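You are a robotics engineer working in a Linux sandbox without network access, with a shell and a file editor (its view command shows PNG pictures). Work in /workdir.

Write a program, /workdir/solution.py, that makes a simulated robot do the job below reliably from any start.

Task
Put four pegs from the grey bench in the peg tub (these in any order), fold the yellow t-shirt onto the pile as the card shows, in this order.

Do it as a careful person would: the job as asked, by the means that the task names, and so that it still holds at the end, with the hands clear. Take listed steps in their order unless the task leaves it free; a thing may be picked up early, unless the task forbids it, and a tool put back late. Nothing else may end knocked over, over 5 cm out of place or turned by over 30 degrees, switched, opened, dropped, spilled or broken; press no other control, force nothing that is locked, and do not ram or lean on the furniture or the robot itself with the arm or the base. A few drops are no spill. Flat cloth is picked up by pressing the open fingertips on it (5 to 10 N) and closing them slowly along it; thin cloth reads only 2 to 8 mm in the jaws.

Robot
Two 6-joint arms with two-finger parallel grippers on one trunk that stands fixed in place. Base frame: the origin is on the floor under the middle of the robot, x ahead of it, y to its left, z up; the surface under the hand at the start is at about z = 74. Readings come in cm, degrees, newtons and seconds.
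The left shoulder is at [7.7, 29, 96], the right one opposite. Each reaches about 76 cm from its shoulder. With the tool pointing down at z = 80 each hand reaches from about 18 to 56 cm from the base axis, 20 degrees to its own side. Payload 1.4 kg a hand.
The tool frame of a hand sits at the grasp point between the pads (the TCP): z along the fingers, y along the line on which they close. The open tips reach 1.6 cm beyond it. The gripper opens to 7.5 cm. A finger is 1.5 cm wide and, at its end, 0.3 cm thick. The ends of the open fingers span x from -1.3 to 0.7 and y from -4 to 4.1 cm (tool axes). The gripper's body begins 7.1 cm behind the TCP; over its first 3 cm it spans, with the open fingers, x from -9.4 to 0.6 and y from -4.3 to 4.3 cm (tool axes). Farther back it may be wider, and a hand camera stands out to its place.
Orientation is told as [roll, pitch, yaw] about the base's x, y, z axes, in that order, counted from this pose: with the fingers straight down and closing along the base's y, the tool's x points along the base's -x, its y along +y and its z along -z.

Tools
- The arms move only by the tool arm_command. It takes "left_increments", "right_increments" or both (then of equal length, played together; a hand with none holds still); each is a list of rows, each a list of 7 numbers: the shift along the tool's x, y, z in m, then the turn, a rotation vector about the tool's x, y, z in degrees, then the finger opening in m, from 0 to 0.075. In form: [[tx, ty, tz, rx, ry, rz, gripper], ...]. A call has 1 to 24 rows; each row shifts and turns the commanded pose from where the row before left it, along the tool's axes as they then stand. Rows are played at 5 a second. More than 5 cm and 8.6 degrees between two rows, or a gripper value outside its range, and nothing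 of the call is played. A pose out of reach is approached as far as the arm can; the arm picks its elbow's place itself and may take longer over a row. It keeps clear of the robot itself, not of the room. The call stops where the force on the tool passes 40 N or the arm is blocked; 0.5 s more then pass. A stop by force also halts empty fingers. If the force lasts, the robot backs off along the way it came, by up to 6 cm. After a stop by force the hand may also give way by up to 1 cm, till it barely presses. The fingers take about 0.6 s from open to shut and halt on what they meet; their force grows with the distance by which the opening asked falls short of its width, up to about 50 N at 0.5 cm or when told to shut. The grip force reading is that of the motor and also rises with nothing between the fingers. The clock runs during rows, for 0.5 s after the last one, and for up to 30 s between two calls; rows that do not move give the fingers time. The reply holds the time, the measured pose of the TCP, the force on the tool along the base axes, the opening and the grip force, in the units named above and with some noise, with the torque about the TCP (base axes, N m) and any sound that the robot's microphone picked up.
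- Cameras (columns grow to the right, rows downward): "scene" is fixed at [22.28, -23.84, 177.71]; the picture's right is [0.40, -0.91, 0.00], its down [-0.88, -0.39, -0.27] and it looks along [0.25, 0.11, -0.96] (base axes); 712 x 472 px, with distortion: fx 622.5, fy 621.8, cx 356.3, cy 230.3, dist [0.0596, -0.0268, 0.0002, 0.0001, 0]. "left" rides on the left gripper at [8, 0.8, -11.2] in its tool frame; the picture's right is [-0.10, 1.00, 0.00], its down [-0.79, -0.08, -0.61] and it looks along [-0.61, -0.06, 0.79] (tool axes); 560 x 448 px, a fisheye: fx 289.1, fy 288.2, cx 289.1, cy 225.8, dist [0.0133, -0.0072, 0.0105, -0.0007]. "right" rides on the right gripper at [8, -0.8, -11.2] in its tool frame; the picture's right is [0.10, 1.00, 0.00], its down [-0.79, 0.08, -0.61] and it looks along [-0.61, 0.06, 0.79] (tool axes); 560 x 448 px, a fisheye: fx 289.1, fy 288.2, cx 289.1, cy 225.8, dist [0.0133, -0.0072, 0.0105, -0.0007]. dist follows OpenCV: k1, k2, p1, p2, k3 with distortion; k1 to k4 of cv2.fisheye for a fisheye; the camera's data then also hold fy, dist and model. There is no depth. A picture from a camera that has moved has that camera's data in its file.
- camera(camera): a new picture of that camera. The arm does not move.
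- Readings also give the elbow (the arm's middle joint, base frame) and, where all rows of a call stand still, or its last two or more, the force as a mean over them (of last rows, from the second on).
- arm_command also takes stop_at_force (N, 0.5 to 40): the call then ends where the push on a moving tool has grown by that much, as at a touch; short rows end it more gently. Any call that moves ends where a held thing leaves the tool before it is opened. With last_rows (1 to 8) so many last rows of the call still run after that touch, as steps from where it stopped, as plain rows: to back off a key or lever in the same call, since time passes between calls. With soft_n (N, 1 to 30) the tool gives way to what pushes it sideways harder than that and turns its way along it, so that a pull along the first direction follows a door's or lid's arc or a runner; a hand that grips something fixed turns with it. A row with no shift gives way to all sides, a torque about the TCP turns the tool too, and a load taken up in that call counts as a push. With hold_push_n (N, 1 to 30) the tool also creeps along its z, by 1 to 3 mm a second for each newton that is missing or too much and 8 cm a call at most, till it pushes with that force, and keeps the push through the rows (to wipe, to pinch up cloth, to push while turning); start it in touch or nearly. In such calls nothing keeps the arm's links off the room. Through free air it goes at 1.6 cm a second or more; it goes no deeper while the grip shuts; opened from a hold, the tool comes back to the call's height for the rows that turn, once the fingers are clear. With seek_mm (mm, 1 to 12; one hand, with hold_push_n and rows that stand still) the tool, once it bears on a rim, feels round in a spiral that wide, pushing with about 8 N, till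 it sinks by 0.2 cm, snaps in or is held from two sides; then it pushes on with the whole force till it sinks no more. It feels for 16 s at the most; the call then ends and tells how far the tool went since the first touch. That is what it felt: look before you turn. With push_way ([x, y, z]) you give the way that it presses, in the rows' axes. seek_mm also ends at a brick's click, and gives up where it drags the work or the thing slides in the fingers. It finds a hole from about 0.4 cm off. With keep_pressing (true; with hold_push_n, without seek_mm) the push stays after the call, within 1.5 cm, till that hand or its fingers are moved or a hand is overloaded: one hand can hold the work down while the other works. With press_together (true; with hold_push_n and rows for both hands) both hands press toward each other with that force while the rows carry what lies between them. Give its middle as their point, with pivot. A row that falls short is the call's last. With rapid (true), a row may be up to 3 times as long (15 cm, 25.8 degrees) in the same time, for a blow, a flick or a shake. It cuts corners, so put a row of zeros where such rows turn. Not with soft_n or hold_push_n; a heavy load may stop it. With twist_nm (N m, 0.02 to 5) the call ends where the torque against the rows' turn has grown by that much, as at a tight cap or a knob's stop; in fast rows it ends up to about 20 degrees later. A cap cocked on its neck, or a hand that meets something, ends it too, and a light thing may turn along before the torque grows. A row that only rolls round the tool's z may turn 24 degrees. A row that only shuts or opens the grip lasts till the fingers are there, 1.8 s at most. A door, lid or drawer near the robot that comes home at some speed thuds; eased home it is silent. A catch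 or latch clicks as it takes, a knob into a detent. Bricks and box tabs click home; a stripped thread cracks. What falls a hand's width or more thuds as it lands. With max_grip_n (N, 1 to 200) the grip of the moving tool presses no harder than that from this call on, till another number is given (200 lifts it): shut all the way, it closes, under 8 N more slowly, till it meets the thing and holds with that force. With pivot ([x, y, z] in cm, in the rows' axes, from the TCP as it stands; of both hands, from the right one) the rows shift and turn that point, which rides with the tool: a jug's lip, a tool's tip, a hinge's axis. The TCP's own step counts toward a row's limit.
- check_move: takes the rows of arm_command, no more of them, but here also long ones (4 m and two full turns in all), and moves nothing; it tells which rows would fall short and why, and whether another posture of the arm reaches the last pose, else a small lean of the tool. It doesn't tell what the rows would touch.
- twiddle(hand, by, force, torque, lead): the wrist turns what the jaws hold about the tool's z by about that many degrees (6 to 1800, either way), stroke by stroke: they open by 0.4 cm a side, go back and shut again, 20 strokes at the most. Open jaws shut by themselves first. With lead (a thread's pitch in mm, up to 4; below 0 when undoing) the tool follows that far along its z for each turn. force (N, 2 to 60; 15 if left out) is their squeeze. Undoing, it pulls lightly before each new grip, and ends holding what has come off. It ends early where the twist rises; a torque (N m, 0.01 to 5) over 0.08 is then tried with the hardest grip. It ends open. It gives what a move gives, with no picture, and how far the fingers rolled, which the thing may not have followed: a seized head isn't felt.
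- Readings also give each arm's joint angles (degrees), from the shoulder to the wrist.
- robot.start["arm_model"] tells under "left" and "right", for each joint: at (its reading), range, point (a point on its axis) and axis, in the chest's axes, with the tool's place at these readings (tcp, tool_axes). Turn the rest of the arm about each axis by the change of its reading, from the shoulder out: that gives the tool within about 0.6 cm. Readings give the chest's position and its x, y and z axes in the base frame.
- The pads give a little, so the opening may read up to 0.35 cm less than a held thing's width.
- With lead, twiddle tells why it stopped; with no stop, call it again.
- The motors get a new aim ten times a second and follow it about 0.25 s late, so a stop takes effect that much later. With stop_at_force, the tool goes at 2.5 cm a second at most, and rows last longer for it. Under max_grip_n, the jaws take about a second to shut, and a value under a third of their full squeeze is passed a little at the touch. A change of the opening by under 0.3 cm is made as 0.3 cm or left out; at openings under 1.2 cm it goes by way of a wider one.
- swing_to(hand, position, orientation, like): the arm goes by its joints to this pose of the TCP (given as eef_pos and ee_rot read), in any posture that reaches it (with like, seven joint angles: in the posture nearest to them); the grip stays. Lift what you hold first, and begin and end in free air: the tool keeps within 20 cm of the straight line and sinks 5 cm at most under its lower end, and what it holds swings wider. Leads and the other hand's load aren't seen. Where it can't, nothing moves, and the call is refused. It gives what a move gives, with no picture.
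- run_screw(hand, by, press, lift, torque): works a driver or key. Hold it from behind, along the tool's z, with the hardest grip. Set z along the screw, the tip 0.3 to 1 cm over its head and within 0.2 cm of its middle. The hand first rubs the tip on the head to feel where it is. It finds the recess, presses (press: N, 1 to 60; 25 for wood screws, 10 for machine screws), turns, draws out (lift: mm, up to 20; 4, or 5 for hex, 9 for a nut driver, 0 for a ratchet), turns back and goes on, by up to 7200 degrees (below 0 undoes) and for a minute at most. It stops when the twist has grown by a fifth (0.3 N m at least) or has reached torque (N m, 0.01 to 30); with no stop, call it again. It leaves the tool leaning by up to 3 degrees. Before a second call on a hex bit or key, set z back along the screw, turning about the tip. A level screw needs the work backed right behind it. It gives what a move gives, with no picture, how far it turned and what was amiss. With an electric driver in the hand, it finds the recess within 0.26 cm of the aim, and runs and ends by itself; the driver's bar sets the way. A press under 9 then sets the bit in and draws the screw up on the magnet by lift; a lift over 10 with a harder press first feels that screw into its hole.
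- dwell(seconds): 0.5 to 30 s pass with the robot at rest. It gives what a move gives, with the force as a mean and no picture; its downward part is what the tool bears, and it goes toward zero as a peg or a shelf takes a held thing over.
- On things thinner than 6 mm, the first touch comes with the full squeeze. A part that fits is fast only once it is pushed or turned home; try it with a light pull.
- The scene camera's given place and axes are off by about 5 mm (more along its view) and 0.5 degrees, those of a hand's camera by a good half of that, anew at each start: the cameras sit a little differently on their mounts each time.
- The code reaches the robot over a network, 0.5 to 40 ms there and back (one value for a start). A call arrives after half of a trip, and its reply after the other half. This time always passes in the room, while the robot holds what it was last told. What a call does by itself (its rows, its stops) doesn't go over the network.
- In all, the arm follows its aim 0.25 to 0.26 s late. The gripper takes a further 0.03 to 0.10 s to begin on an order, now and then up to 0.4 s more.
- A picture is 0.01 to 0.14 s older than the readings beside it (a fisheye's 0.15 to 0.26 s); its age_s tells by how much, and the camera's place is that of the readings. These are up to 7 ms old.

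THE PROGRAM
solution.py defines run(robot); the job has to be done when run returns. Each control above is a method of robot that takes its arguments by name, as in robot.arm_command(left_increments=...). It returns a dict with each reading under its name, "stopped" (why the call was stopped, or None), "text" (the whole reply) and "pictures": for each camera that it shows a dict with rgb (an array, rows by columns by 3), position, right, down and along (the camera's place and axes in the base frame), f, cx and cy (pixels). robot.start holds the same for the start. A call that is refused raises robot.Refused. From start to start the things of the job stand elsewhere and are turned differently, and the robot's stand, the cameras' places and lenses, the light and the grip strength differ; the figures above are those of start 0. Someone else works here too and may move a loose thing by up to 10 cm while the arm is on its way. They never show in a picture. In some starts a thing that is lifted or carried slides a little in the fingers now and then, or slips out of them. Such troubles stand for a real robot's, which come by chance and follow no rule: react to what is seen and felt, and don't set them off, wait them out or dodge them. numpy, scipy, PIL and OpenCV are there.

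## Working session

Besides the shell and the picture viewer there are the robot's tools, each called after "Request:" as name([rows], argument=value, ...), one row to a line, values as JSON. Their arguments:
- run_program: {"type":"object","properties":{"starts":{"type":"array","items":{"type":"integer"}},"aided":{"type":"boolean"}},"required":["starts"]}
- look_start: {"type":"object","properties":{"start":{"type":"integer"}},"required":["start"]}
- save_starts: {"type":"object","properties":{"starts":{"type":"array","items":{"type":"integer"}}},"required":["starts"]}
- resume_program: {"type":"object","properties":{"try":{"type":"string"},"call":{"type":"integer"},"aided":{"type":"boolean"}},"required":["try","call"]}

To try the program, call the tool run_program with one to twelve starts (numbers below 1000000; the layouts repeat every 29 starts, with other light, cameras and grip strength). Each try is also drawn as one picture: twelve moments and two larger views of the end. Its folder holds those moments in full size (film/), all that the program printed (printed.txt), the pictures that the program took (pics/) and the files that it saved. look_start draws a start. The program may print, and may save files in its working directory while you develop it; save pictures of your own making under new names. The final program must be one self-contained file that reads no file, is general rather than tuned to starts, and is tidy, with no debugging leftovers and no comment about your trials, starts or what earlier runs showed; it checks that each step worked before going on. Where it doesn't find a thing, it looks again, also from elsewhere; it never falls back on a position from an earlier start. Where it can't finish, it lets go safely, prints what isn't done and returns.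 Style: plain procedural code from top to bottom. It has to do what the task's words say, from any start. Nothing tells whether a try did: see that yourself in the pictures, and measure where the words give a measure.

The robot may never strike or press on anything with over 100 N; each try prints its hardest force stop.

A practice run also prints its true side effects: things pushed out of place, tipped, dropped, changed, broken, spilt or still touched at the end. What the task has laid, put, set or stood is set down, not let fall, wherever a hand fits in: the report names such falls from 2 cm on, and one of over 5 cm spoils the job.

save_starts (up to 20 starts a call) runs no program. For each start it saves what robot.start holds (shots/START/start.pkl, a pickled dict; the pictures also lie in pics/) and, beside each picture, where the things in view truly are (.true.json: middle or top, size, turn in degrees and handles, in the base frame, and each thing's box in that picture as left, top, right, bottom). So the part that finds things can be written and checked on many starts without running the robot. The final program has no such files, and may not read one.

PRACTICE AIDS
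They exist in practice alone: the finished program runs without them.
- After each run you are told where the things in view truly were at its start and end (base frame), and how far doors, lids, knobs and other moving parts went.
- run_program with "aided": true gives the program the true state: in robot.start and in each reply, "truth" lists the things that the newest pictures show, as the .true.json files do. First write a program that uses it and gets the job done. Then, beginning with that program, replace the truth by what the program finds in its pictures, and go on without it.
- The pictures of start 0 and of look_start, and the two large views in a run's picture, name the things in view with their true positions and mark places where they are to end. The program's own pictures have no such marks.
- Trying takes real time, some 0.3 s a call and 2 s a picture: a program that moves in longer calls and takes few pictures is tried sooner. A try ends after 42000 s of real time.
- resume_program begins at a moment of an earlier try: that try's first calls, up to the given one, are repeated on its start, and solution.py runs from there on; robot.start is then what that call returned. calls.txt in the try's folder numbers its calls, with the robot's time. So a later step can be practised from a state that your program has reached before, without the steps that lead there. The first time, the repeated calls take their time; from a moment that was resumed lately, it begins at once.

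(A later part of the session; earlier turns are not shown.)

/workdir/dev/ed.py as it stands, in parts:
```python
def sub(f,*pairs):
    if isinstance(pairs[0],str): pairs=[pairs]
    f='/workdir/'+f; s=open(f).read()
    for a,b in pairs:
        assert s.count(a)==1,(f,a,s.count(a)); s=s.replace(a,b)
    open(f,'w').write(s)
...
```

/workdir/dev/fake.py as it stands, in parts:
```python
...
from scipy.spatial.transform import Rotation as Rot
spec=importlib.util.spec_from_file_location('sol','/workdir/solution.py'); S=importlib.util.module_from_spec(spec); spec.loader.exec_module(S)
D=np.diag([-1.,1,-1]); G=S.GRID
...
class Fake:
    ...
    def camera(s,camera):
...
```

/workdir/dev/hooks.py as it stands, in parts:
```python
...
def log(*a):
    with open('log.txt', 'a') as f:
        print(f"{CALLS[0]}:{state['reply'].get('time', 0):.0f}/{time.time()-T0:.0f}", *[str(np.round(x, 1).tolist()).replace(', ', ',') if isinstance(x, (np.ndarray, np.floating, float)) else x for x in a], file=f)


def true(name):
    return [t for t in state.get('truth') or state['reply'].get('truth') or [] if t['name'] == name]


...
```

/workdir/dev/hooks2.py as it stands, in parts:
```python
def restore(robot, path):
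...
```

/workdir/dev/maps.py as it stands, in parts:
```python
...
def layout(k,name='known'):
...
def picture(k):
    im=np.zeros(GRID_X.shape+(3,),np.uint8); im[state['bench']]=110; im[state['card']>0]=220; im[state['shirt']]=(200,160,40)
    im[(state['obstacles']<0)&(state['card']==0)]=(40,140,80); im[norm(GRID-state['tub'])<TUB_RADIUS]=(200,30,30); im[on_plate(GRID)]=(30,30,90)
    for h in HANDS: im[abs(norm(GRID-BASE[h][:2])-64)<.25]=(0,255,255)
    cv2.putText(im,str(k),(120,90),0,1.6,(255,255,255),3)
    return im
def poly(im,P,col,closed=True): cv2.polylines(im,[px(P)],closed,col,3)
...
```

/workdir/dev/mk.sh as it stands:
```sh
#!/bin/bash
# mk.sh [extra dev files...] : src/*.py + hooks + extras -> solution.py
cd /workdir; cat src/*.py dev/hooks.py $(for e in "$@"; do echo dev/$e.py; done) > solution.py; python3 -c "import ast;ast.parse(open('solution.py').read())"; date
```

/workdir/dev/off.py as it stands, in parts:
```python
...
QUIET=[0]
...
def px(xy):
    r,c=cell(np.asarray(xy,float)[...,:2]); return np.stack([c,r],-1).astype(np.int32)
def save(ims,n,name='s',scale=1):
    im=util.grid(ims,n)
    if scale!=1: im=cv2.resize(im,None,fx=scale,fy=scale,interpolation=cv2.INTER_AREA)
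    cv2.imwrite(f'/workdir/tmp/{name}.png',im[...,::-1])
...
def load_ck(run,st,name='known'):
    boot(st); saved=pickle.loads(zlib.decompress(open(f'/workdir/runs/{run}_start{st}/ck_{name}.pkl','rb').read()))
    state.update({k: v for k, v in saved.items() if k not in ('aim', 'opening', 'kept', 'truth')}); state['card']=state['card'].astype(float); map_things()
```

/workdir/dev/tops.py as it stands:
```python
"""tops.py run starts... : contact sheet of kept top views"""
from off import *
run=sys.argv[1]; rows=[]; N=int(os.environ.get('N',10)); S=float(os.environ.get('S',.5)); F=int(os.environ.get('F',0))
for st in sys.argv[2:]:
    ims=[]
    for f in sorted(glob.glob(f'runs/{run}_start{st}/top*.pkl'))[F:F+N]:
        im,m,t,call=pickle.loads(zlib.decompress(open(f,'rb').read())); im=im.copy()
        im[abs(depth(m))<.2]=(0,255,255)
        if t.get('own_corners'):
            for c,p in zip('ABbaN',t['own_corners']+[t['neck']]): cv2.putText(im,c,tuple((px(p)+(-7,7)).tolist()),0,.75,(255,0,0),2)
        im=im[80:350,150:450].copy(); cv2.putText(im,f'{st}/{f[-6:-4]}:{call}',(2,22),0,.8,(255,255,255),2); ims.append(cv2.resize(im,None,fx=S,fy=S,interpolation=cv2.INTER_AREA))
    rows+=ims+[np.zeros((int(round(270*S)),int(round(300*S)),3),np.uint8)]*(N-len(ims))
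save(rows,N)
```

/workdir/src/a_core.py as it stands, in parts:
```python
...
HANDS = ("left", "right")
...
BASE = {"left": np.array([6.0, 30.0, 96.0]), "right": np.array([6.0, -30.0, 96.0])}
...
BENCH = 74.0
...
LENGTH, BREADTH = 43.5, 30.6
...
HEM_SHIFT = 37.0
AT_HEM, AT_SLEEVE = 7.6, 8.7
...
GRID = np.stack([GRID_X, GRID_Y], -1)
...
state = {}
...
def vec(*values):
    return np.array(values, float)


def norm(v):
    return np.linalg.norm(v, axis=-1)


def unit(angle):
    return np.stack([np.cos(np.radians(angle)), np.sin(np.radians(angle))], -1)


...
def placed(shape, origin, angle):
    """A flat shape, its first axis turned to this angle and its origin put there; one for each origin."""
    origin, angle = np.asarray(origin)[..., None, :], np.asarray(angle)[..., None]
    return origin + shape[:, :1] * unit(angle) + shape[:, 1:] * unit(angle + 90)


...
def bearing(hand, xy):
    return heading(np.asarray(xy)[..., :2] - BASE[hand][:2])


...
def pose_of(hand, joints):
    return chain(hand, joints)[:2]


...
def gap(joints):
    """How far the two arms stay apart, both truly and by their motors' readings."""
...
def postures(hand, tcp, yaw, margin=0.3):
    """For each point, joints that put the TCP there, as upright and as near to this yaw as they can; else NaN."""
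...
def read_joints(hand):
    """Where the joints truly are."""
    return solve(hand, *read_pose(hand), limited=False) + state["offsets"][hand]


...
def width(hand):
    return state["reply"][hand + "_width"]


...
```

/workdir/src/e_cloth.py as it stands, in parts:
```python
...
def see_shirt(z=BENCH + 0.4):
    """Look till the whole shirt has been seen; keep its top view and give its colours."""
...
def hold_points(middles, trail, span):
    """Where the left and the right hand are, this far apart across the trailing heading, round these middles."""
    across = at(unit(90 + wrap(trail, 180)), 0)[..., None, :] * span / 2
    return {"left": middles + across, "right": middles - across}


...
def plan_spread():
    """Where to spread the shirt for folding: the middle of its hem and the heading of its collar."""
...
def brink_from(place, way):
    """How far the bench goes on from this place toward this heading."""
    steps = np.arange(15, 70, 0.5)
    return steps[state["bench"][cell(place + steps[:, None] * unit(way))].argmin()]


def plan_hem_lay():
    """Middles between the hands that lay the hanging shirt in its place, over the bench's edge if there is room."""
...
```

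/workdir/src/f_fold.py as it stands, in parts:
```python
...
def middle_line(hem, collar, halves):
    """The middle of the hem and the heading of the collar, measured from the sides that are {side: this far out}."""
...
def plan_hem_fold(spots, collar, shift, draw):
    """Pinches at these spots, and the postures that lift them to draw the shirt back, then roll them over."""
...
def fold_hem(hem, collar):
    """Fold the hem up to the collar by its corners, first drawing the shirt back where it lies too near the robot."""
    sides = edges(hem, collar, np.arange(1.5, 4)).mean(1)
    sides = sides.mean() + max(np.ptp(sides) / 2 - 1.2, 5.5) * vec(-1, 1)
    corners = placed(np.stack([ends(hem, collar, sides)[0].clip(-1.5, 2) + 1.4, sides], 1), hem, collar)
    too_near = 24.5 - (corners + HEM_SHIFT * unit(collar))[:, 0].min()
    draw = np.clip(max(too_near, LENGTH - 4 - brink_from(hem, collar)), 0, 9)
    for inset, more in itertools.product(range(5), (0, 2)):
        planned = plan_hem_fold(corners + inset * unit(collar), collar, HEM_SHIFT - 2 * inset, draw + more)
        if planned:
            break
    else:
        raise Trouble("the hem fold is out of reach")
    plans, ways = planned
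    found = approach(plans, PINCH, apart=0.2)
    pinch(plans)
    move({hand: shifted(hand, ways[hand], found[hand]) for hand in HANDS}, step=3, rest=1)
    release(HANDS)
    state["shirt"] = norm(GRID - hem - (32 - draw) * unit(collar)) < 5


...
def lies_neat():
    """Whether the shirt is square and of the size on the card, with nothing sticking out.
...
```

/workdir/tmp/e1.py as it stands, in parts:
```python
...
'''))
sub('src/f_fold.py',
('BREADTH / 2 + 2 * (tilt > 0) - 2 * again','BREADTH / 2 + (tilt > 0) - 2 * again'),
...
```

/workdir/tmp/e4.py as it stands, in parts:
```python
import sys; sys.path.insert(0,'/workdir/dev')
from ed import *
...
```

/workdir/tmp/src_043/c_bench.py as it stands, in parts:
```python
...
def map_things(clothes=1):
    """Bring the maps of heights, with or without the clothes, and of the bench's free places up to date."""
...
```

View /workdir/tmp/s.png

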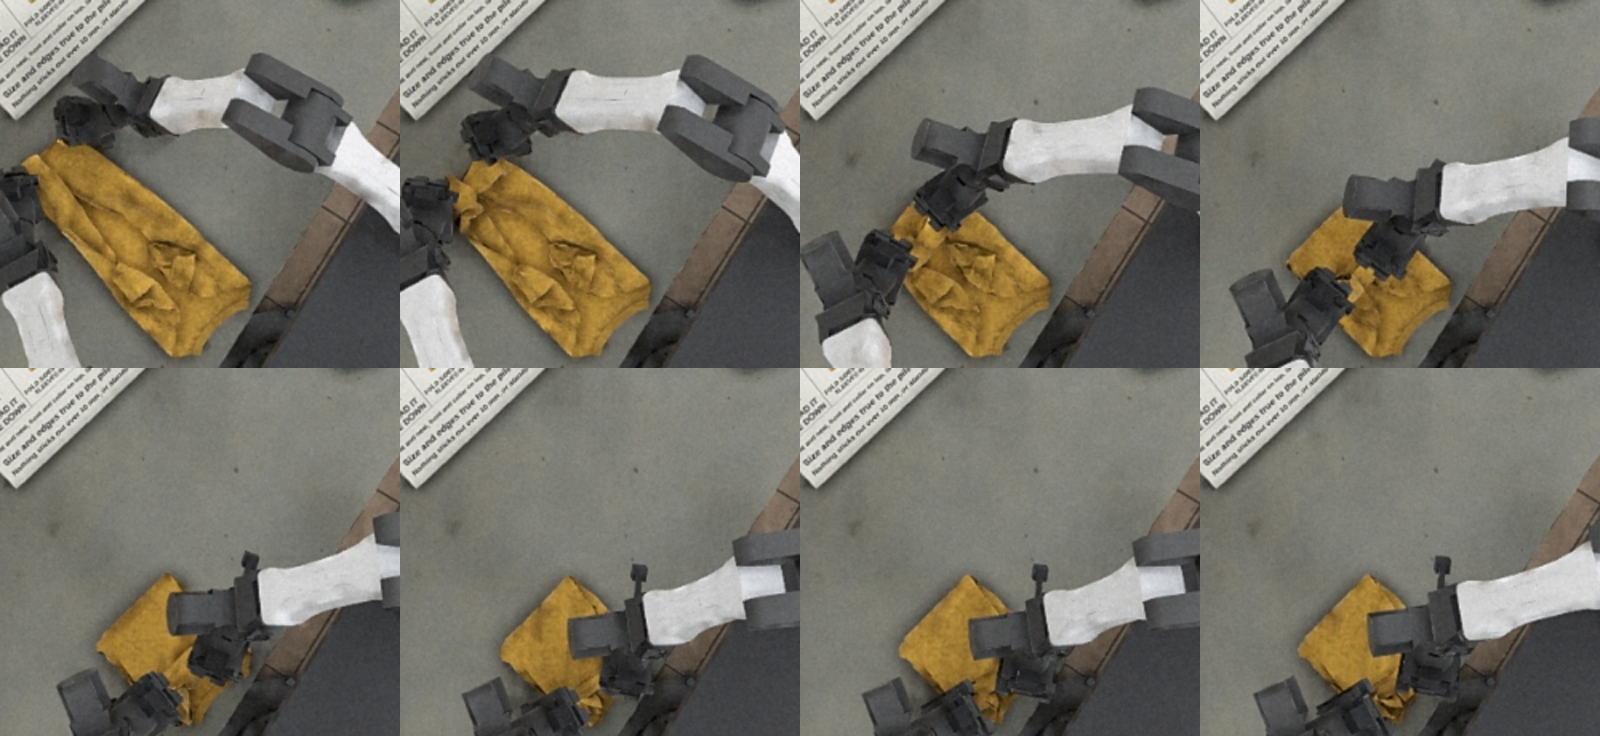

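```bash
cd /workdir && cat > dev/z2.py <<'EOF'


def peek(tag):
    r = state['robot'].camera(camera='scene'); state['truth'] = r.get('truth')
    t = (true('yellow t-shirt') or [{}])[0]
    log('peek', tag, 'N', t.get('neck'), t.get('own_corners'), t.get('top_z'), *[pose_of(h, read_joints(h))[0] for h in HANDS], *[width(h) for h in HANDS])


def run(robot):
    restore(robot, '/workdir/runs/043_start224/ck_sides.pkl')
    state.update(misses=dict.fromkeys(HANDS, 0))
    try:
        see_shirt()
        hem, collar = middle_line(*state["spread"], {1: AT_SLEEVE, -1: AT_SLEEVE})
        log('line', hem, collar)
        real = move
        on = [0]
        def slow(*legs, **k):
            real(*legs, **k)
            if k.get('step') == 3: on[0] = 1
            if on[0]: peek(str(k))
        globals()['move'] = slow
        fold_hem(hem, collar)
        see_shirt(BENCH + 1.2)
        lies_neat()
    except Exception:
        log(traceback.format_exc())
EOF
dev/mk.sh hooks2 z2; N=4 F=13 S=1 python3 dev/tops.py 043 224; cp tmp/s.png tmp/s1.png;  N=4 F=23 S=1 python3 dev/tops.py 043 224; python3 -c "
import cv2,numpy as np
cv2.imwrite('tmp/s.png',np.vstack([cv2.imread('tmp/s1.png'),cv2.imread('tmp/s.png')]))"
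```

```text
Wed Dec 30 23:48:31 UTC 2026
```

Request:
resume_program(try="043_start224", call=582, aided=true)

```text
start 224: the program ran to its end; ended at 914 s after 39 calls; force stops 0; side effects: none; picture: runs/045_start224/film.png
truly, at the start (base frame, cm): peg middle [58.8, -15.4, 74.8], turned -164.0 degrees; peg tub middle [44.4, 2.7, 76.3], turned 82.0 degrees; peg middle [38.1, -22.1, 74.8], turned 5.0 degrees; peg middle [27.6, 4.1, 74.8], turned -19.0 degrees; peg middle [27.5, -7.2, 74.8], turned 10.0 degrees; yellow t-shirt middle [42.8, -39.3, 76.2], its own corners (two of the hem, then the upper outer ends) [[38.4, -42.6, 74.3], [43.1, -38.6, 74.2], [47.4, -44.6, 74.1], [36.0, -29.0, 74.2]], the middle of its top edge [46.5, -34.8, 74.2], 22% lying open
truly, at the end (base frame, cm): peg middle [68.1, 19.7, 75.2], turned 41.0 degrees; peg tub middle [68.4, 18.8, 76.3], turned 82.0 degrees; peg middle [69.5, 17.8, 75.2], turned -140.0 degrees; peg middle [69.3, 19.9, 76.8], turned 150.0 degrees; peg middle [68.0, 17.7, 76.8], turned -34.0 degrees; yellow t-shirt middle [34.1, -3.9, 75.6], its own corners (two of the hem, then the upper outer ends) [[22.5, 3.1, 74.3], [23.7, -2.7, 74.5], [33.6, -7.7, 75.1], [35.1, 3.3, 75.2]], the middle of its top edge [23.5, -4.7, 74.2], 25% lying open
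```

View /workdir/tmp/s.png

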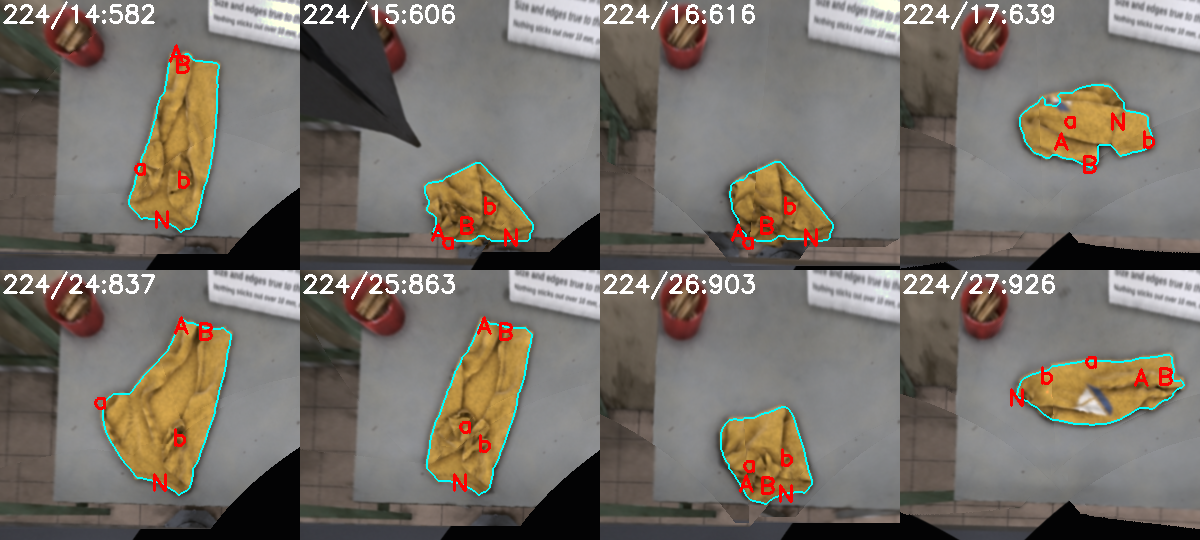

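```bash
cd /workdir; cut -c1-330 runs/045_start224/log.txt
```

```text
1:870/1 resync stopped in row 1 (right hand): the force on the tool changed by as much as was asked; the commanded pose now lies on the row's line, as far along as the tool got
1:870/1 lag [0.0,0.0,0.0] [0.0,0.0,0.0]
13:881/11 seen 1 area 645 0.4 78.2
13:881/11 line [65.1,-12.5] 166.5
13:881/11 hem fold [[65.2,-5.9],[62.7,-16.6]] 37.0 0.0 True True
19:892/19 shifts [0.5,0.0,0.0] [-0.2,-0.8,0.0]
21:895/25 press [-0.1,-0.3,0.4,0.6,2.6] [0.2,0.2,0.3,0.6,3.1]
22:896/30 press [-0.1,-0.4,0.3,0.6,2.4] [0.3,0.3,0.6,0.6,5.6]
23:897/37 shut 0.2 0.2
25:900/71 peek {'step': 3, 'rest': 1} N [23.5, -4.7, 74.2] [[28.4, 1.7, 79.1], [23.6, -2.8, 74.6], [33.6, -7.7, 75.0], [35.0, 3.3, 75.2]] 79.4 [30.5,3.4,77.3] [27.0,-8.3,77.5] 0.2 0.2
27:902/82 peek {'opening': 3.5, 'rest': 1} N [23.5, -4.7, 74.2] [[22.6, 2.8, 76.2], [23.7, -2.7, 74.6], [33.7, -7.7, 75.0], [35.1, 3.3, 75.2]] 78.8 [30.4,3.5,77.2] [26.8,-8.6,77.3] 3.5 3.5
29:902/89 peek {} N [23.5, -4.7, 74.2] [[22.5, 3.1, 74.3], [23.7, -2.7, 74.5], [33.6, -7.7, 75.1], [35.1, 3.3, 75.2]] 78.7 [30.3,3.6,83.0] [26.7,-8.7,83.1] 3.5 3.5
31:908/98 peek {'opening': None, 'rest': 0} N [23.5, -4.7, 74.2] [[22.5, 3.1, 74.3], [23.7, -2.7, 74.5], [33.6, -7.7, 75.1], [35.1, 3.3, 75.2]] 78.7 [20.0,53.5,102.8] [26.7,-8.7,83.2] 3.5 3.5
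33:911/101 peek {'opening': 0, 'rest': 2} N [23.5, -4.7, 74.2] [[22.5, 3.1, 74.3], [23.7, -2.7, 74.5], [33.6, -7.7, 75.1], [35.1, 3.3, 75.2]] 78.7 [20.0,53.5,102.8] [29.7,-7.8,101.8] 3.5 0.0
37:913/104 peek {'opening': 0, 'rest': 2} N [23.5, -4.7, 74.2] [[22.5, 3.1, 74.3], [23.7, -2.7, 74.5], [33.6, -7.7, 75.1], [35.1, 3.3, 75.2]] 78.7 [20.0,53.5,102.8] [20.8,-13.8,102.0] 3.5 0.0
39:914/106 seen 2 area 350 0.2 78.7
39:914/106 neat [20.6,18.8] 0.3 90.8
```

```bash
cd /workdir && cat > dev/z2t.py <<'EOF'


def peek(tag):
    r = state['robot'].camera(camera='scene'); state['truth'] = r.get('truth')
    t = (true('yellow t-shirt') or [{}])[0]
    log('peek', tag, 'N', t.get('neck'), t.get('own_corners'), t.get('top_z'))


def run(robot):
    restore(robot, '/workdir/runs/043_start224/ck_sides.pkl')
    state.update(misses=dict.fromkeys(HANDS, 0))
    try:
        see_shirt()
        hem, collar = middle_line(*state["spread"], {1: AT_SLEEVE, -1: AT_SLEEVE})
        log('variant', '@TAG@', hem, collar)
        fold_hem(hem, collar)
        see_shirt(BENCH + 1.2)
        peek('end')
        lies_neat()
    except Exception:
        log(traceback.format_exc())
EOF
cat > dev/var.sh <<'EOF'
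#!/bin/bash
# var.sh TAG 'a=>b' ... : build with z2t and textual replacements
cd /workdir; tag=$1; shift; sed "s/@TAG@/$tag/" dev/z2t.py > dev/z2.py; dev/mk.sh hooks2 z2
python3 - "$@" <<'P'
import sys
s=open('/workdir/solution.py').read()
for p in sys.argv[1:]:
    a,b=p.split('=>'); assert s.count(a)==1,(a,s.count(a)); s=s.replace(a,b)
open('/workdir/solution.py','w').write(s)
P
EOF
chmod +x dev/var.sh; dev/var.sh slow 'for hand in HANDS}, step=3, rest=1)
    release=>for hand in HANDS}, step=1.5, rest=1)
    release'
```

```text
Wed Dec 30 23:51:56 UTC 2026
```

Request:
resume_program(try="043_start224", call=582, aided=true)

```text
start 224: the program ran to its end; ended at 919 s after 36 calls; force stops 0; side effects: none; picture: runs/046_start224/film.png
truly, at the start (base frame, cm): peg middle [58.8, -15.4, 74.8], turned -164.0 degrees; peg tub middle [44.4, 2.7, 76.3], turned 82.0 degrees; peg middle [38.1, -22.1, 74.8], turned 5.0 degrees; peg middle [27.6, 4.1, 74.8], turned -19.0 degrees; peg middle [27.5, -7.2, 74.8], turned 10.0 degrees; yellow t-shirt middle [42.8, -39.3, 76.2], its own corners (two of the hem, then the upper outer ends) [[38.4, -42.6, 74.3], [43.1, -38.6, 74.2], [47.4, -44.6, 74.1], [36.0, -29.0, 74.2]], the middle of its top edge [46.5, -34.8, 74.2], 22% lying open
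truly, at the end (base frame, cm): peg middle [68.1, 19.7, 75.2], turned 41.0 degrees; peg tub middle [68.4, 18.8, 76.3], turned 82.0 degrees; peg middle [69.5, 17.8, 75.2], turned -140.0 degrees; peg middle [69.3, 19.9, 76.8], turned 150.0 degrees; peg middle [68.0, 17.7, 76.8], turned -34.0 degrees; yellow t-shirt middle [35.1, -4.1, 75.6], its own corners (two of the hem, then the upper outer ends) [[24.0, 2.9, 75.2], [25.9, -1.8, 74.7], [34.2, -7.6, 75.1], [36.9, 3.0, 75.2]], the middle of its top edge [24.3, -3.9, 74.2], 25% lying open
```

```bash
cd /workdir && dev/var.sh high '(0, 4, 6.5, 7, 5, 1.5)=>(0, 4, 8, 9.5, 6.5, 1.5)'
```

```text
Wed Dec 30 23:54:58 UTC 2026
```

Request:
resume_program(try="043_start224", call=582, aided=true)

```text
start 224: the program ran to its end; ended at 915 s after 34 calls; force stops 0; side effects: none; picture: runs/047_start224/film.png
truly, at the start (base frame, cm): peg middle [58.8, -15.4, 74.8], turned -164.0 degrees; peg tub middle [44.4, 2.7, 76.3], turned 82.0 degrees; peg middle [38.1, -22.1, 74.8], turned 5.0 degrees; peg middle [27.6, 4.1, 74.8], turned -19.0 degrees; peg middle [27.5, -7.2, 74.8], turned 10.0 degrees; yellow t-shirt middle [42.8, -39.3, 76.2], its own corners (two of the hem, then the upper outer ends) [[38.4, -42.6, 74.3], [43.1, -38.6, 74.2], [47.4, -44.6, 74.1], [36.0, -29.0, 74.2]], the middle of its top edge [46.5, -34.8, 74.2], 22% lying open
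truly, at the end (base frame, cm): peg middle [68.1, 19.7, 75.2], turned 41.0 degrees; peg tub middle [68.4, 18.8, 76.3], turned 82.0 degrees; peg middle [69.5, 17.8, 75.2], turned -140.0 degrees; peg middle [69.3, 19.9, 76.8], turned 150.0 degrees; peg middle [68.0, 17.7, 76.8], turned -34.0 degrees; yellow t-shirt middle [33.7, -3.1, 75.6], its own corners (two of the hem, then the upper outer ends) [[23.8, 2.5, 74.8], [23.2, -2.1, 74.7], [33.7, -6.9, 75.1], [34.2, 3.7, 75.2]], the middle of its top edge [23.1, -5.0, 74.2], 25% lying open
```

```bash
cd /workdir && dev/var.sh same
```

```text
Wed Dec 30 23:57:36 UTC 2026
```

Request:
resume_program(try="043_start224", call=582, aided=true)

```text
start 224: the program ran to its end; ended at 919 s after 38 calls; force stops 0; side effects: none; picture: runs/048_start224/film.png
truly, at the start (base frame, cm): peg middle [58.8, -15.4, 74.8], turned -164.0 degrees; peg tub middle [44.4, 2.7, 76.3], turned 82.0 degrees; peg middle [38.1, -22.1, 74.8], turned 5.0 degrees; peg middle [27.6, 4.1, 74.8], turned -19.0 degrees; peg middle [27.5, -7.2, 74.8], turned 10.0 degrees; yellow t-shirt middle [42.8, -39.3, 76.2], its own corners (two of the hem, then the upper outer ends) [[38.4, -42.6, 74.3], [43.1, -38.6, 74.2], [47.4, -44.6, 74.1], [36.0, -29.0, 74.2]], the middle of its top edge [46.5, -34.8, 74.2], 22% lying open
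truly, at the end (base frame, cm): peg middle [68.1, 19.7, 75.2], turned 41.0 degrees; peg tub middle [68.4, 18.8, 76.3], turned 82.0 degrees; peg middle [69.5, 17.8, 75.2], turned -140.0 degrees; peg middle [69.3, 19.9, 76.8], turned 150.0 degrees; peg middle [68.0, 17.7, 76.8], turned -34.0 degrees; yellow t-shirt middle [29.0, -4.0, 75.2], its own corners (two of the hem, then the upper outer ends) [[29.4, 2.0, 80.6], [27.1, -2.7, 78.7], [29.4, -9.5, 75.5], [22.2, 0.5, 75.5]], the middle of its top edge [20.5, -13.9, 71.8], 27% lying open
```

```bash
cd /workdir; for r in 046 047 048; do grep -h "variant\|shifts\|peek\|neat\|STOP\|Error" runs/${r}_start224/log.txt | cut -c1-200; done
```

```text
13:881/12 variant slow [65.0,-12.6] 166.2
19:892/21 shifts [0.5,-0.2,0.0] [-0.2,-0.8,0.0]
36:918/134 peek end N [24.3, -3.9, 74.2] [[24.0, 2.9, 75.2], [25.9, -1.8, 74.7], [34.2, -7.6, 75.1], [36.9, 3.0, 75.2]] 79.1
36:918/134 neat [20.4,18.3] 0.3 91.7
13:881/13 variant high [65.0,-12.6] 166.2
19:892/21 shifts [0.2,0.0,0.0] [-0.2,-0.8,0.0]
34:915/110 peek end N [23.1, -5.0, 74.2] [[23.8, 2.5, 74.8], [23.2, -2.1, 74.7], [33.7, -6.9, 75.1], [34.2, 3.7, 75.2]] 79.3
34:915/111 neat [20.0,20.0] 0.6 89.2
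13:881/12 variant same [65.1,-12.5] 166.4
19:892/20 shifts [0.2,0.0,0.0] [-0.2,-0.8,0.0]
38:918/133 peek end N [20.5, -13.9, 71.8] [[29.4, 2.0, 80.6], [27.1, -2.7, 78.7], [29.4, -9.5, 75.5], [22.2, 0.5, 75.5]] 80.8
38:918/133 neat [25.2,19.1] 0.5 76.1
```

```bash
cd /workdir && dev/var.sh slow 'for hand in HANDS}, step=3, rest=1)
    release=>for hand in HANDS}, step=1.2, rest=1)
    release'; grep -h "press\|shut\|hem fold" runs/048_start224/log.txt runs/046_start224/log.txt runs/047_start224/log.txt| cut -c1-200
```

```text
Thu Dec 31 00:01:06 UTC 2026
13:881/12 hem fold [[65.2,-5.9],[62.7,-16.5]] 37.0 0.0 True True
21:895/27 press [-0.1,-0.3,0.4,0.6,2.4] [0.3,0.2,0.3,0.6,3.2]
22:896/35 shut 0.0 0.2
24:898/51 press [-0.2,-0.4,0.4,1.0,0.9]
25:899/58 press [0.0,-0.5,0.8,1.0,4.2]
26:900/67 shut 0.2 0.2
13:881/12 hem fold [[65.3,-5.9],[62.6,-16.6]] 37.0 0.0 True True
21:895/27 press [-0.1,-0.3,0.4,0.6,2.5] [0.2,0.2,0.3,0.6,4.9]
22:896/33 press [-0.1,-0.4,0.4,0.6,2.2] [0.3,0.3,0.6,0.6,4.7]
23:897/40 shut 0.2 0.2
13:881/13 hem fold [[65.3,-5.9],[62.6,-16.6]] 37.0 0.0 True True
21:895/27 press [-0.1,-0.3,0.5,0.6,2.3] [0.2,0.2,0.3,0.6,3.3]
22:896/35 shut 0.2 0.2
```

Request:
resume_program(try="043_start224", call=582, aided=true)

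```text
start 224: the program ran to its end; ended at 920 s after 35 calls; force stops 0; side effects: none; picture: runs/049_start224/film.png
truly, at the start (base frame, cm): peg middle [58.8, -15.4, 74.8], turned -164.0 degrees; peg tub middle [44.4, 2.7, 76.3], turned 82.0 degrees; peg middle [38.1, -22.1, 74.8], turned 5.0 degrees; peg middle [27.6, 4.1, 74.8], turned -19.0 degrees; peg middle [27.5, -7.2, 74.8], turned 10.0 degrees; yellow t-shirt middle [42.8, -39.3, 76.2], its own corners (two of the hem, then the upper outer ends) [[38.4, -42.6, 74.3], [43.1, -38.6, 74.2], [47.4, -44.6, 74.1], [36.0, -29.0, 74.2]], the middle of its top edge [46.5, -34.8, 74.2], 22% lying open
truly, at the end (base frame, cm): peg middle [68.1, 19.7, 75.2], turned 41.0 degrees; peg tub middle [68.4, 18.8, 76.3], turned 82.0 degrees; peg middle [69.5, 17.8, 75.2], turned -140.0 degrees; peg middle [69.3, 19.9, 76.8], turned 150.0 degrees; peg middle [68.0, 17.7, 76.8], turned -34.0 degrees; yellow t-shirt middle [35.8, -4.5, 75.7], its own corners (two of the hem, then the upper outer ends) [[33.4, 3.7, 76.2], [30.2, -2.7, 74.6], [34.6, -7.9, 75.1], [38.0, 2.9, 75.3]], the middle of its top edge [24.9, -2.9, 74.2], 25% lying open
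```

Request:
resume_program(try="043_start224", call=582, aided=true)

```text
start 224: the program ran to its end; ended at 921 s after 37 calls; force stops 0; side effects: none; picture: runs/050_start224/film.png
truly, at the start (base frame, cm): peg middle [58.8, -15.4, 74.8], turned -164.0 degrees; peg tub middle [44.4, 2.7, 76.3], turned 82.0 degrees; peg middle [38.1, -22.1, 74.8], turned 5.0 degrees; peg middle [27.6, 4.1, 74.8], turned -19.0 degrees; peg middle [27.5, -7.2, 74.8], turned 10.0 degrees; yellow t-shirt middle [42.8, -39.3, 76.2], its own corners (two of the hem, then the upper outer ends) [[38.4, -42.6, 74.3], [43.1, -38.6, 74.2], [47.4, -44.6, 74.1], [36.0, -29.0, 74.2]], the middle of its top edge [46.5, -34.8, 74.2], 22% lying open
truly, at the end (base frame, cm): peg middle [68.1, 19.7, 75.2], turned 41.0 degrees; peg tub middle [68.4, 18.8, 76.3], turned 82.0 degrees; peg middle [69.5, 17.8, 75.2], turned -140.0 degrees; peg middle [69.3, 19.9, 76.8], turned 150.0 degrees; peg middle [68.0, 17.7, 76.8], turned -34.0 degrees; yellow t-shirt middle [34.9, -4.0, 75.6], its own corners (two of the hem, then the upper outer ends) [[22.8, 3.8, 74.2], [26.1, -1.9, 77.1], [34.3, -7.6, 75.2], [38.0, 2.8, 75.3]], the middle of its top edge [25.1, -3.1, 74.2], 24% lying open
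```

Request:
resume_program(try="043_start224", call=582, aided=true)

```text
start 224: the program ran to its end; ended at 919 s after 35 calls; force stops 0; side effects: none; picture: runs/051_start224/film.png
truly, at the start (base frame, cm): peg middle [58.8, -15.4, 74.8], turned -164.0 degrees; peg tub middle [44.4, 2.7, 76.3], turned 82.0 degrees; peg middle [38.1, -22.1, 74.8], turned 5.0 degrees; peg middle [27.6, 4.1, 74.8], turned -19.0 degrees; peg middle [27.5, -7.2, 74.8], turned 10.0 degrees; yellow t-shirt middle [42.8, -39.3, 76.2], its own corners (two of the hem, then the upper outer ends) [[38.4, -42.6, 74.3], [43.1, -38.6, 74.2], [47.4, -44.6, 74.1], [36.0, -29.0, 74.2]], the middle of its top edge [46.5, -34.8, 74.2], 22% lying open
truly, at the end (base frame, cm): peg middle [68.1, 19.7, 75.2], turned 41.0 degrees; peg tub middle [68.4, 18.8, 76.3], turned 82.0 degrees; peg middle [69.5, 17.8, 75.2], turned -140.0 degrees; peg middle [69.3, 19.9, 76.8], turned 150.0 degrees; peg middle [68.0, 17.7, 76.8], turned -34.0 degrees; yellow t-shirt middle [35.6, -4.1, 75.6], its own corners (two of the hem, then the upper outer ends) [[26.2, 3.1, 74.5], [26.5, -2.3, 74.3], [34.5, -7.6, 75.1], [37.8, 2.9, 75.2]], the middle of its top edge [24.7, -3.0, 74.2], 25% lying open
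```

```bash
cd /workdir; for r in 049 050 051; do grep -h "variant\|shifts\|shut\|peek\|neat\|STOP\|Error" runs/${r}_start224/log.txt | cut -c1-200; done
```

```text
13:881/12 variant slow [65.1,-12.6] 166.3
19:892/21 shifts [0.5,-0.2,0.0] [-0.2,-0.8,0.0]
22:896/34 shut 0.1 0.2
35:920/140 peek end N [24.9, -2.9, 74.2] [[33.4, 3.7, 76.2], [30.2, -2.7, 74.6], [34.6, -7.9, 75.1], [38.0, 2.9, 75.3]] 79.3
35:920/140 neat [20.6,18.4] 0.2 89.6
13:881/11 variant slow [65.1,-12.5] 166.3
19:892/19 shifts [0.2,0.0,0.0] [-0.2,-0.8,0.0]
24:898/48 shut 0.2 0.2
37:921/147 peek end N [25.1, -3.1, 74.2] [[22.8, 3.8, 74.2], [26.1, -1.9, 77.1], [34.3, -7.6, 75.2], [38.0, 2.8, 75.3]] 78.9
37:921/147 neat [20.2,18.6] 1.3 89.9
13:881/10 variant slow [65.1,-12.6] 166.3
19:892/18 shifts [0.5,-0.2,0.0] [-0.2,-0.8,0.0]
22:896/31 shut 0.2 0.2
35:919/128 peek end N [24.7, -3.0, 74.2] [[26.2, 3.1, 74.5], [26.5, -2.3, 74.3], [34.5, -7.6, 75.1], [37.8, 2.9, 75.2]] 78.7
35:919/128 neat [21.0,18.8] 0.3 88.8
```

```bash
cd /workdir && python3 - <<'EOF'
import sys; sys.path.insert(0,'/workdir/dev')
from ed import *
sub('src/f_fold.py',('for hand in HANDS}, step=3, rest=1)\n    release','for hand in HANDS}, step=1.2, rest=1)\n    release'),
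('''    """Fold the hem up to the collar by its corners, first drawing the shirt back where it lies too near the robot."""
''','''    """Fold the hem up to the collar by its corners, first drawing the shirt back where it lies too near the robot.

    It goes slowly, so that the upper half does not drag the lower one along.
    """
'''))
EOF
cat > dev/m2.py <<'EOF'
from maps import *
QUIET[0]=1
ims=[]
for k in map(int,sys.argv[1:]):
    layout(k); im=picture(k)
    hem,collar=plan_spread()
    S=vec((0,-15.3),(0,15.3),(26,15.3),(27,22),(36,24),(37,18),(43.5,5),(43.5,-5),(37,-18),(36,-24),(27,-22),(26,-15.3))
    poly(im,placed(S,hem,collar),(255,255,0))
    for h in HANDS: im[abs(norm(GRID-BASE[h][:2])-70)<.2]=(0,120,255)
    print(k,hem,collar,state['pile'].round(1),state['tub'].round(1))
    for x in range(0,100,20): cv2.putText(im,str(x),tuple(px((x,55)).tolist()),0,.5,(255,255,255),1)
    for y in range(-80,60,20): cv2.putText(im,str(y),tuple(px((-20,y)).tolist()),0,.5,(255,255,255),1)
    ims.append(im[:,60:])
save(ims,3,scale=.85)
EOF
python3 dev/m2.py 4 16 27 7 10 21
```

```text
4 [66.75 -6.5 ] 225.0 [  7.5 -67.9 -46.6  21.6  17.9] [ 61.3 -27.4]
16 [67.25 -7.75] 222.5 [  3.4 -68.  -42.   21.   17.6] [ 63.1 -22.9]
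27 [ 65.75 -11.  ] 227.5 [  3.2 -69.9 -39.9  21.3  17.9] [ 63.9 -32.1]
7 [58.25 20.25] 165.0 [ 32.9 -40.8   0.   21.   17.7] [44.5 29. ]
10 [56.5  6.5] 175.0 [ 51.3 -55.6 -14.5  20.9  17.6] [38.7 17.6]
21 [64.25 -9.25] 172.5 [ 40.9 -76.2 -29.1  21.6  18. ] [44.8  1.6]
```

View /workdir/tmp/s.png

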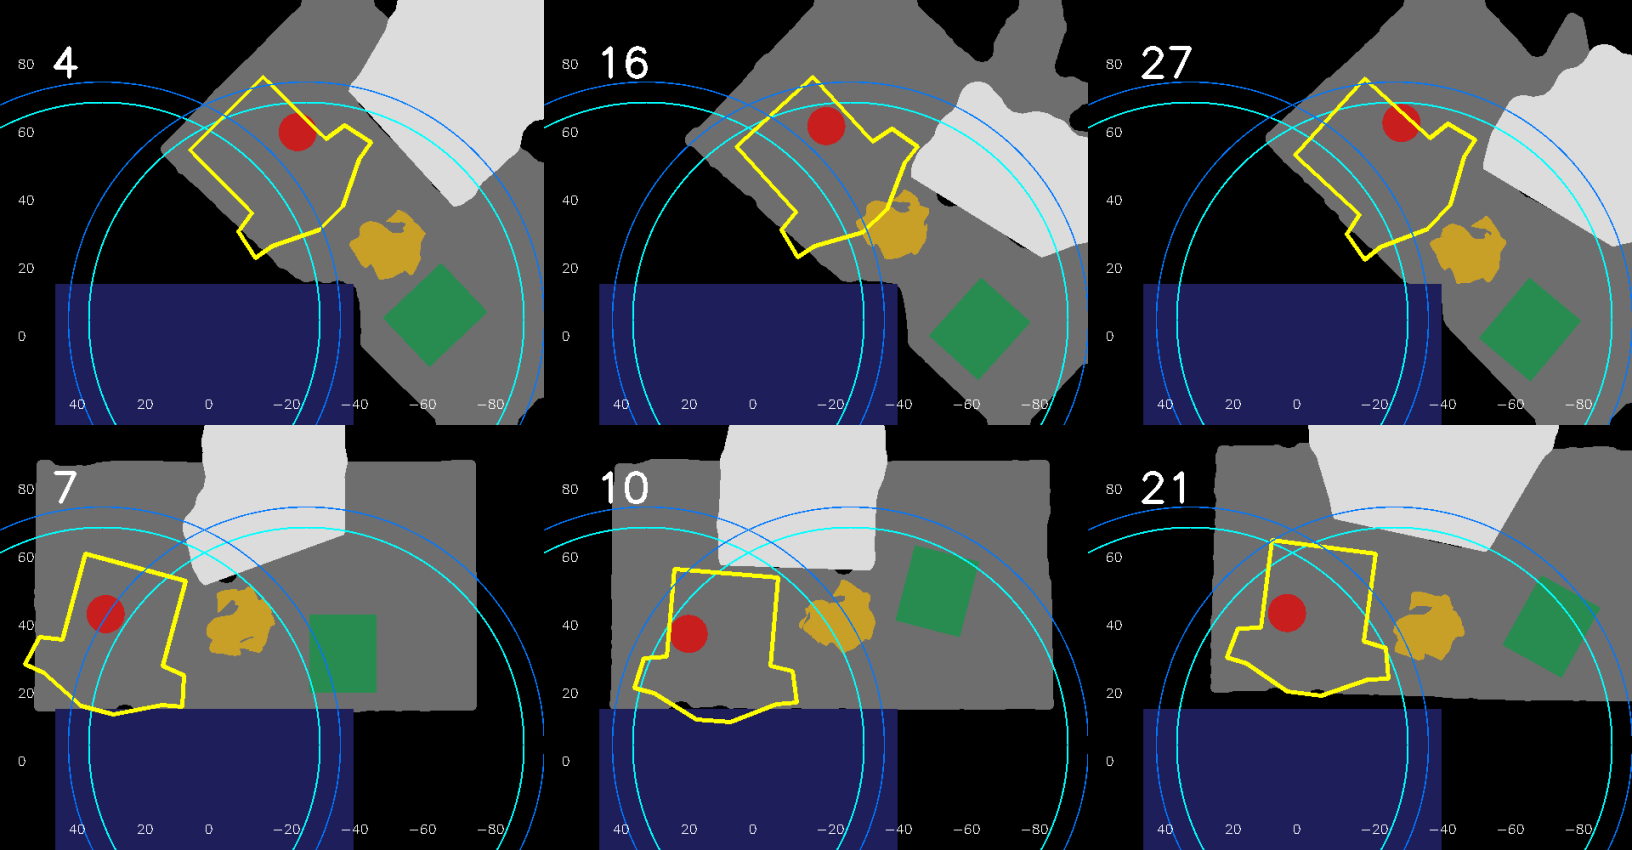

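```bash
cd /workdir && cat > dev/m3.py <<'EOF'
from maps import *
QUIET[0]=1
ims=[]
def newest(k):
    for run in ('043','036','034','030'):
        for d in glob.glob(f'/workdir/runs/{run}_start*'):
            st=int(d.split('start')[-1])
            if st%29==k and os.path.exists(d+'/ck_known.pkl'): return run,st
S=vec((0,-15.3),(0,15.3),(26,15.3),(27,22),(36,24),(37,18),(43.5,5),(43.5,-5),(37,-18),(36,-24),(27,-22),(26,-15.3))
if __name__=='__main__':
  for k in map(int,sys.argv[1:]):
    r=newest(k)
    if r: load_ck(*r)
    else: layout(k)
    state['straightest']={h:25+1.4*np.clip(state['offsets'][h][1:4].sum(),0,9) for h in HANDS}
    im=picture(k)
    state['spread']=hem,collar=plan_spread()
    poly(im,placed(S,hem,collar),(255,255,0))
    state['tub']=vec(99,70); state['heap']=0; map_things()
    middles,trail=plan_hem_lay(); paths=hold_points(middles,trail,29)
    W={h:postures(h,paths[h],bearing(h,paths[h]),-2) for h in HANDS}
    corners=placed(vec((1.4,-5.5),(1.4,5.5)),hem,collar)
    draw=np.clip(max(24.5-(corners+HEM_SHIFT*unit(collar))[:,0].min(),LENGTH-4-brink_from(hem,collar)),0,9)
    res=next(((i,m) for i,m in itertools.product(range(5),(0,2)) if plan_hem_fold(corners+i*unit(collar),collar,HEM_SHIFT-2*i,draw+m)),None)
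    print(k,r,hem,collar,'nan',[np.flatnonzero(np.isnan(W[h][:,0])).tolist() for h in HANDS],'gap',gap(W).min().round(1),'fold',res,round(draw,1),flush=True)
    ims.append(im[30:450,60:])
  save(ims,5,scale=.5)
EOF
timeout 570 python3 dev/m3.py 0 1 2 3 5 6 7 8 9 10 11 12 13 14 15 17 18 19 20 21 22 23 24 25 26 28
```

```text
0 ('043', 203) [64.75 -1.25] 180.0 nan [[], []] gap 4.7 fold (0, 0) 2.0
1 ('043', 204) [65.5  0. ] 180.0 nan [[], []] gap 2.7 fold (0, 0) 0.0
2 ('043', 205) [65.   -0.25] 180.0 nan [[], []] gap 5.2 fold (0, 0) 0.0
3 ('036', 177) [57.5  11.75] 182.5 nan [[], []] gap 8.5 fold (0, 0) 5.6
5 ('036', 179) [68.   -3.25] 180.0 nan [[], []] gap 4.4 fold (0, 0) 2.0
6 None [65.25  9.5 ] 175.0 nan [[], []] gap 6.7 fold (0, 0) 0.0
7 ('043', 210) [58.25 19.5 ] 162.5 nan [[], [7]] gap -99.0 fold (0, 0) 4.5
8 ('030', 124) [66.  -0.5] 180.0 nan [[], []] gap 6.6 fold (0, 0) 0.0
9 ('043', 212) [64.5   1.75] 165.0 nan [[], []] gap 7.1 fold (0, 0) 0.0
10 ('043', 213) [55.75  5.75] 177.5 nan [[], []] gap 7.5 fold (0, 0) 7.4
11 ('034', 156) [65. -1.] 187.5 nan [[], []] gap 7.5 fold (0, 0) 0.0
12 ('043', 215) [65.75 -0.75] 180.0 nan [[], []] gap 4.4 fold (0, 0) 0.0
13 ('030', 129) [64.5  -1.25] 180.0 nan [[], []] gap 6.5 fold (0, 0) 0.0
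14 ('034', 159) [64.   2.5] 175.0 nan [[], []] gap 7.7 fold (0, 0) 0.0
15 ('043', 218) [66.25 -0.5 ] 180.0 nan [[], []] gap 4.5 fold (0, 0) 0.0
17 ('043', 220) [66.    0.25] 180.0 nan [[], []] gap 3.2 fold (0, 0) 0.0
18 ('036', 192) [67.5  4.5] 180.0 nan [[], []] gap 4.9 fold (0, 0) 3.5
19 ('034', 164) [64.  3.] 177.5 nan [[], []] gap 7.3 fold (0, 0) 3.5
20 ('034', 165) [67.5   2.25] 180.0 nan [[], []] gap 3.6 fold (0, 0) 2.5
21 ('043', 224) [64.25 -9.25] 172.5 nan [[], []] gap 8.0 fold (0, 0) 0.0
22 ('043', 225) [66.25  0.5 ] 180.0 nan [[], []] gap 7.8 fold (0, 0) 0.0
23 None [63.75  1.75] 175.0 nan [[], []] gap 8.3 fold (0, 0) 0.0
24 ('043', 227) [66.5  0.5] 180.0 nan [[], []] gap 3.2 fold (0, 0) 0.0
25 None [64.25  1.75] 175.0 nan [[], []] gap 6.0 fold (0, 0) 0.5
26 None [67.25  3.5 ] 180.0 nan [[], []] gap 4.3 fold (0, 0) 2.0
28 ('036', 202) [67.    1.25] 177.5 nan [[], []] gap 5.2 fold (0, 0) 3.5
```

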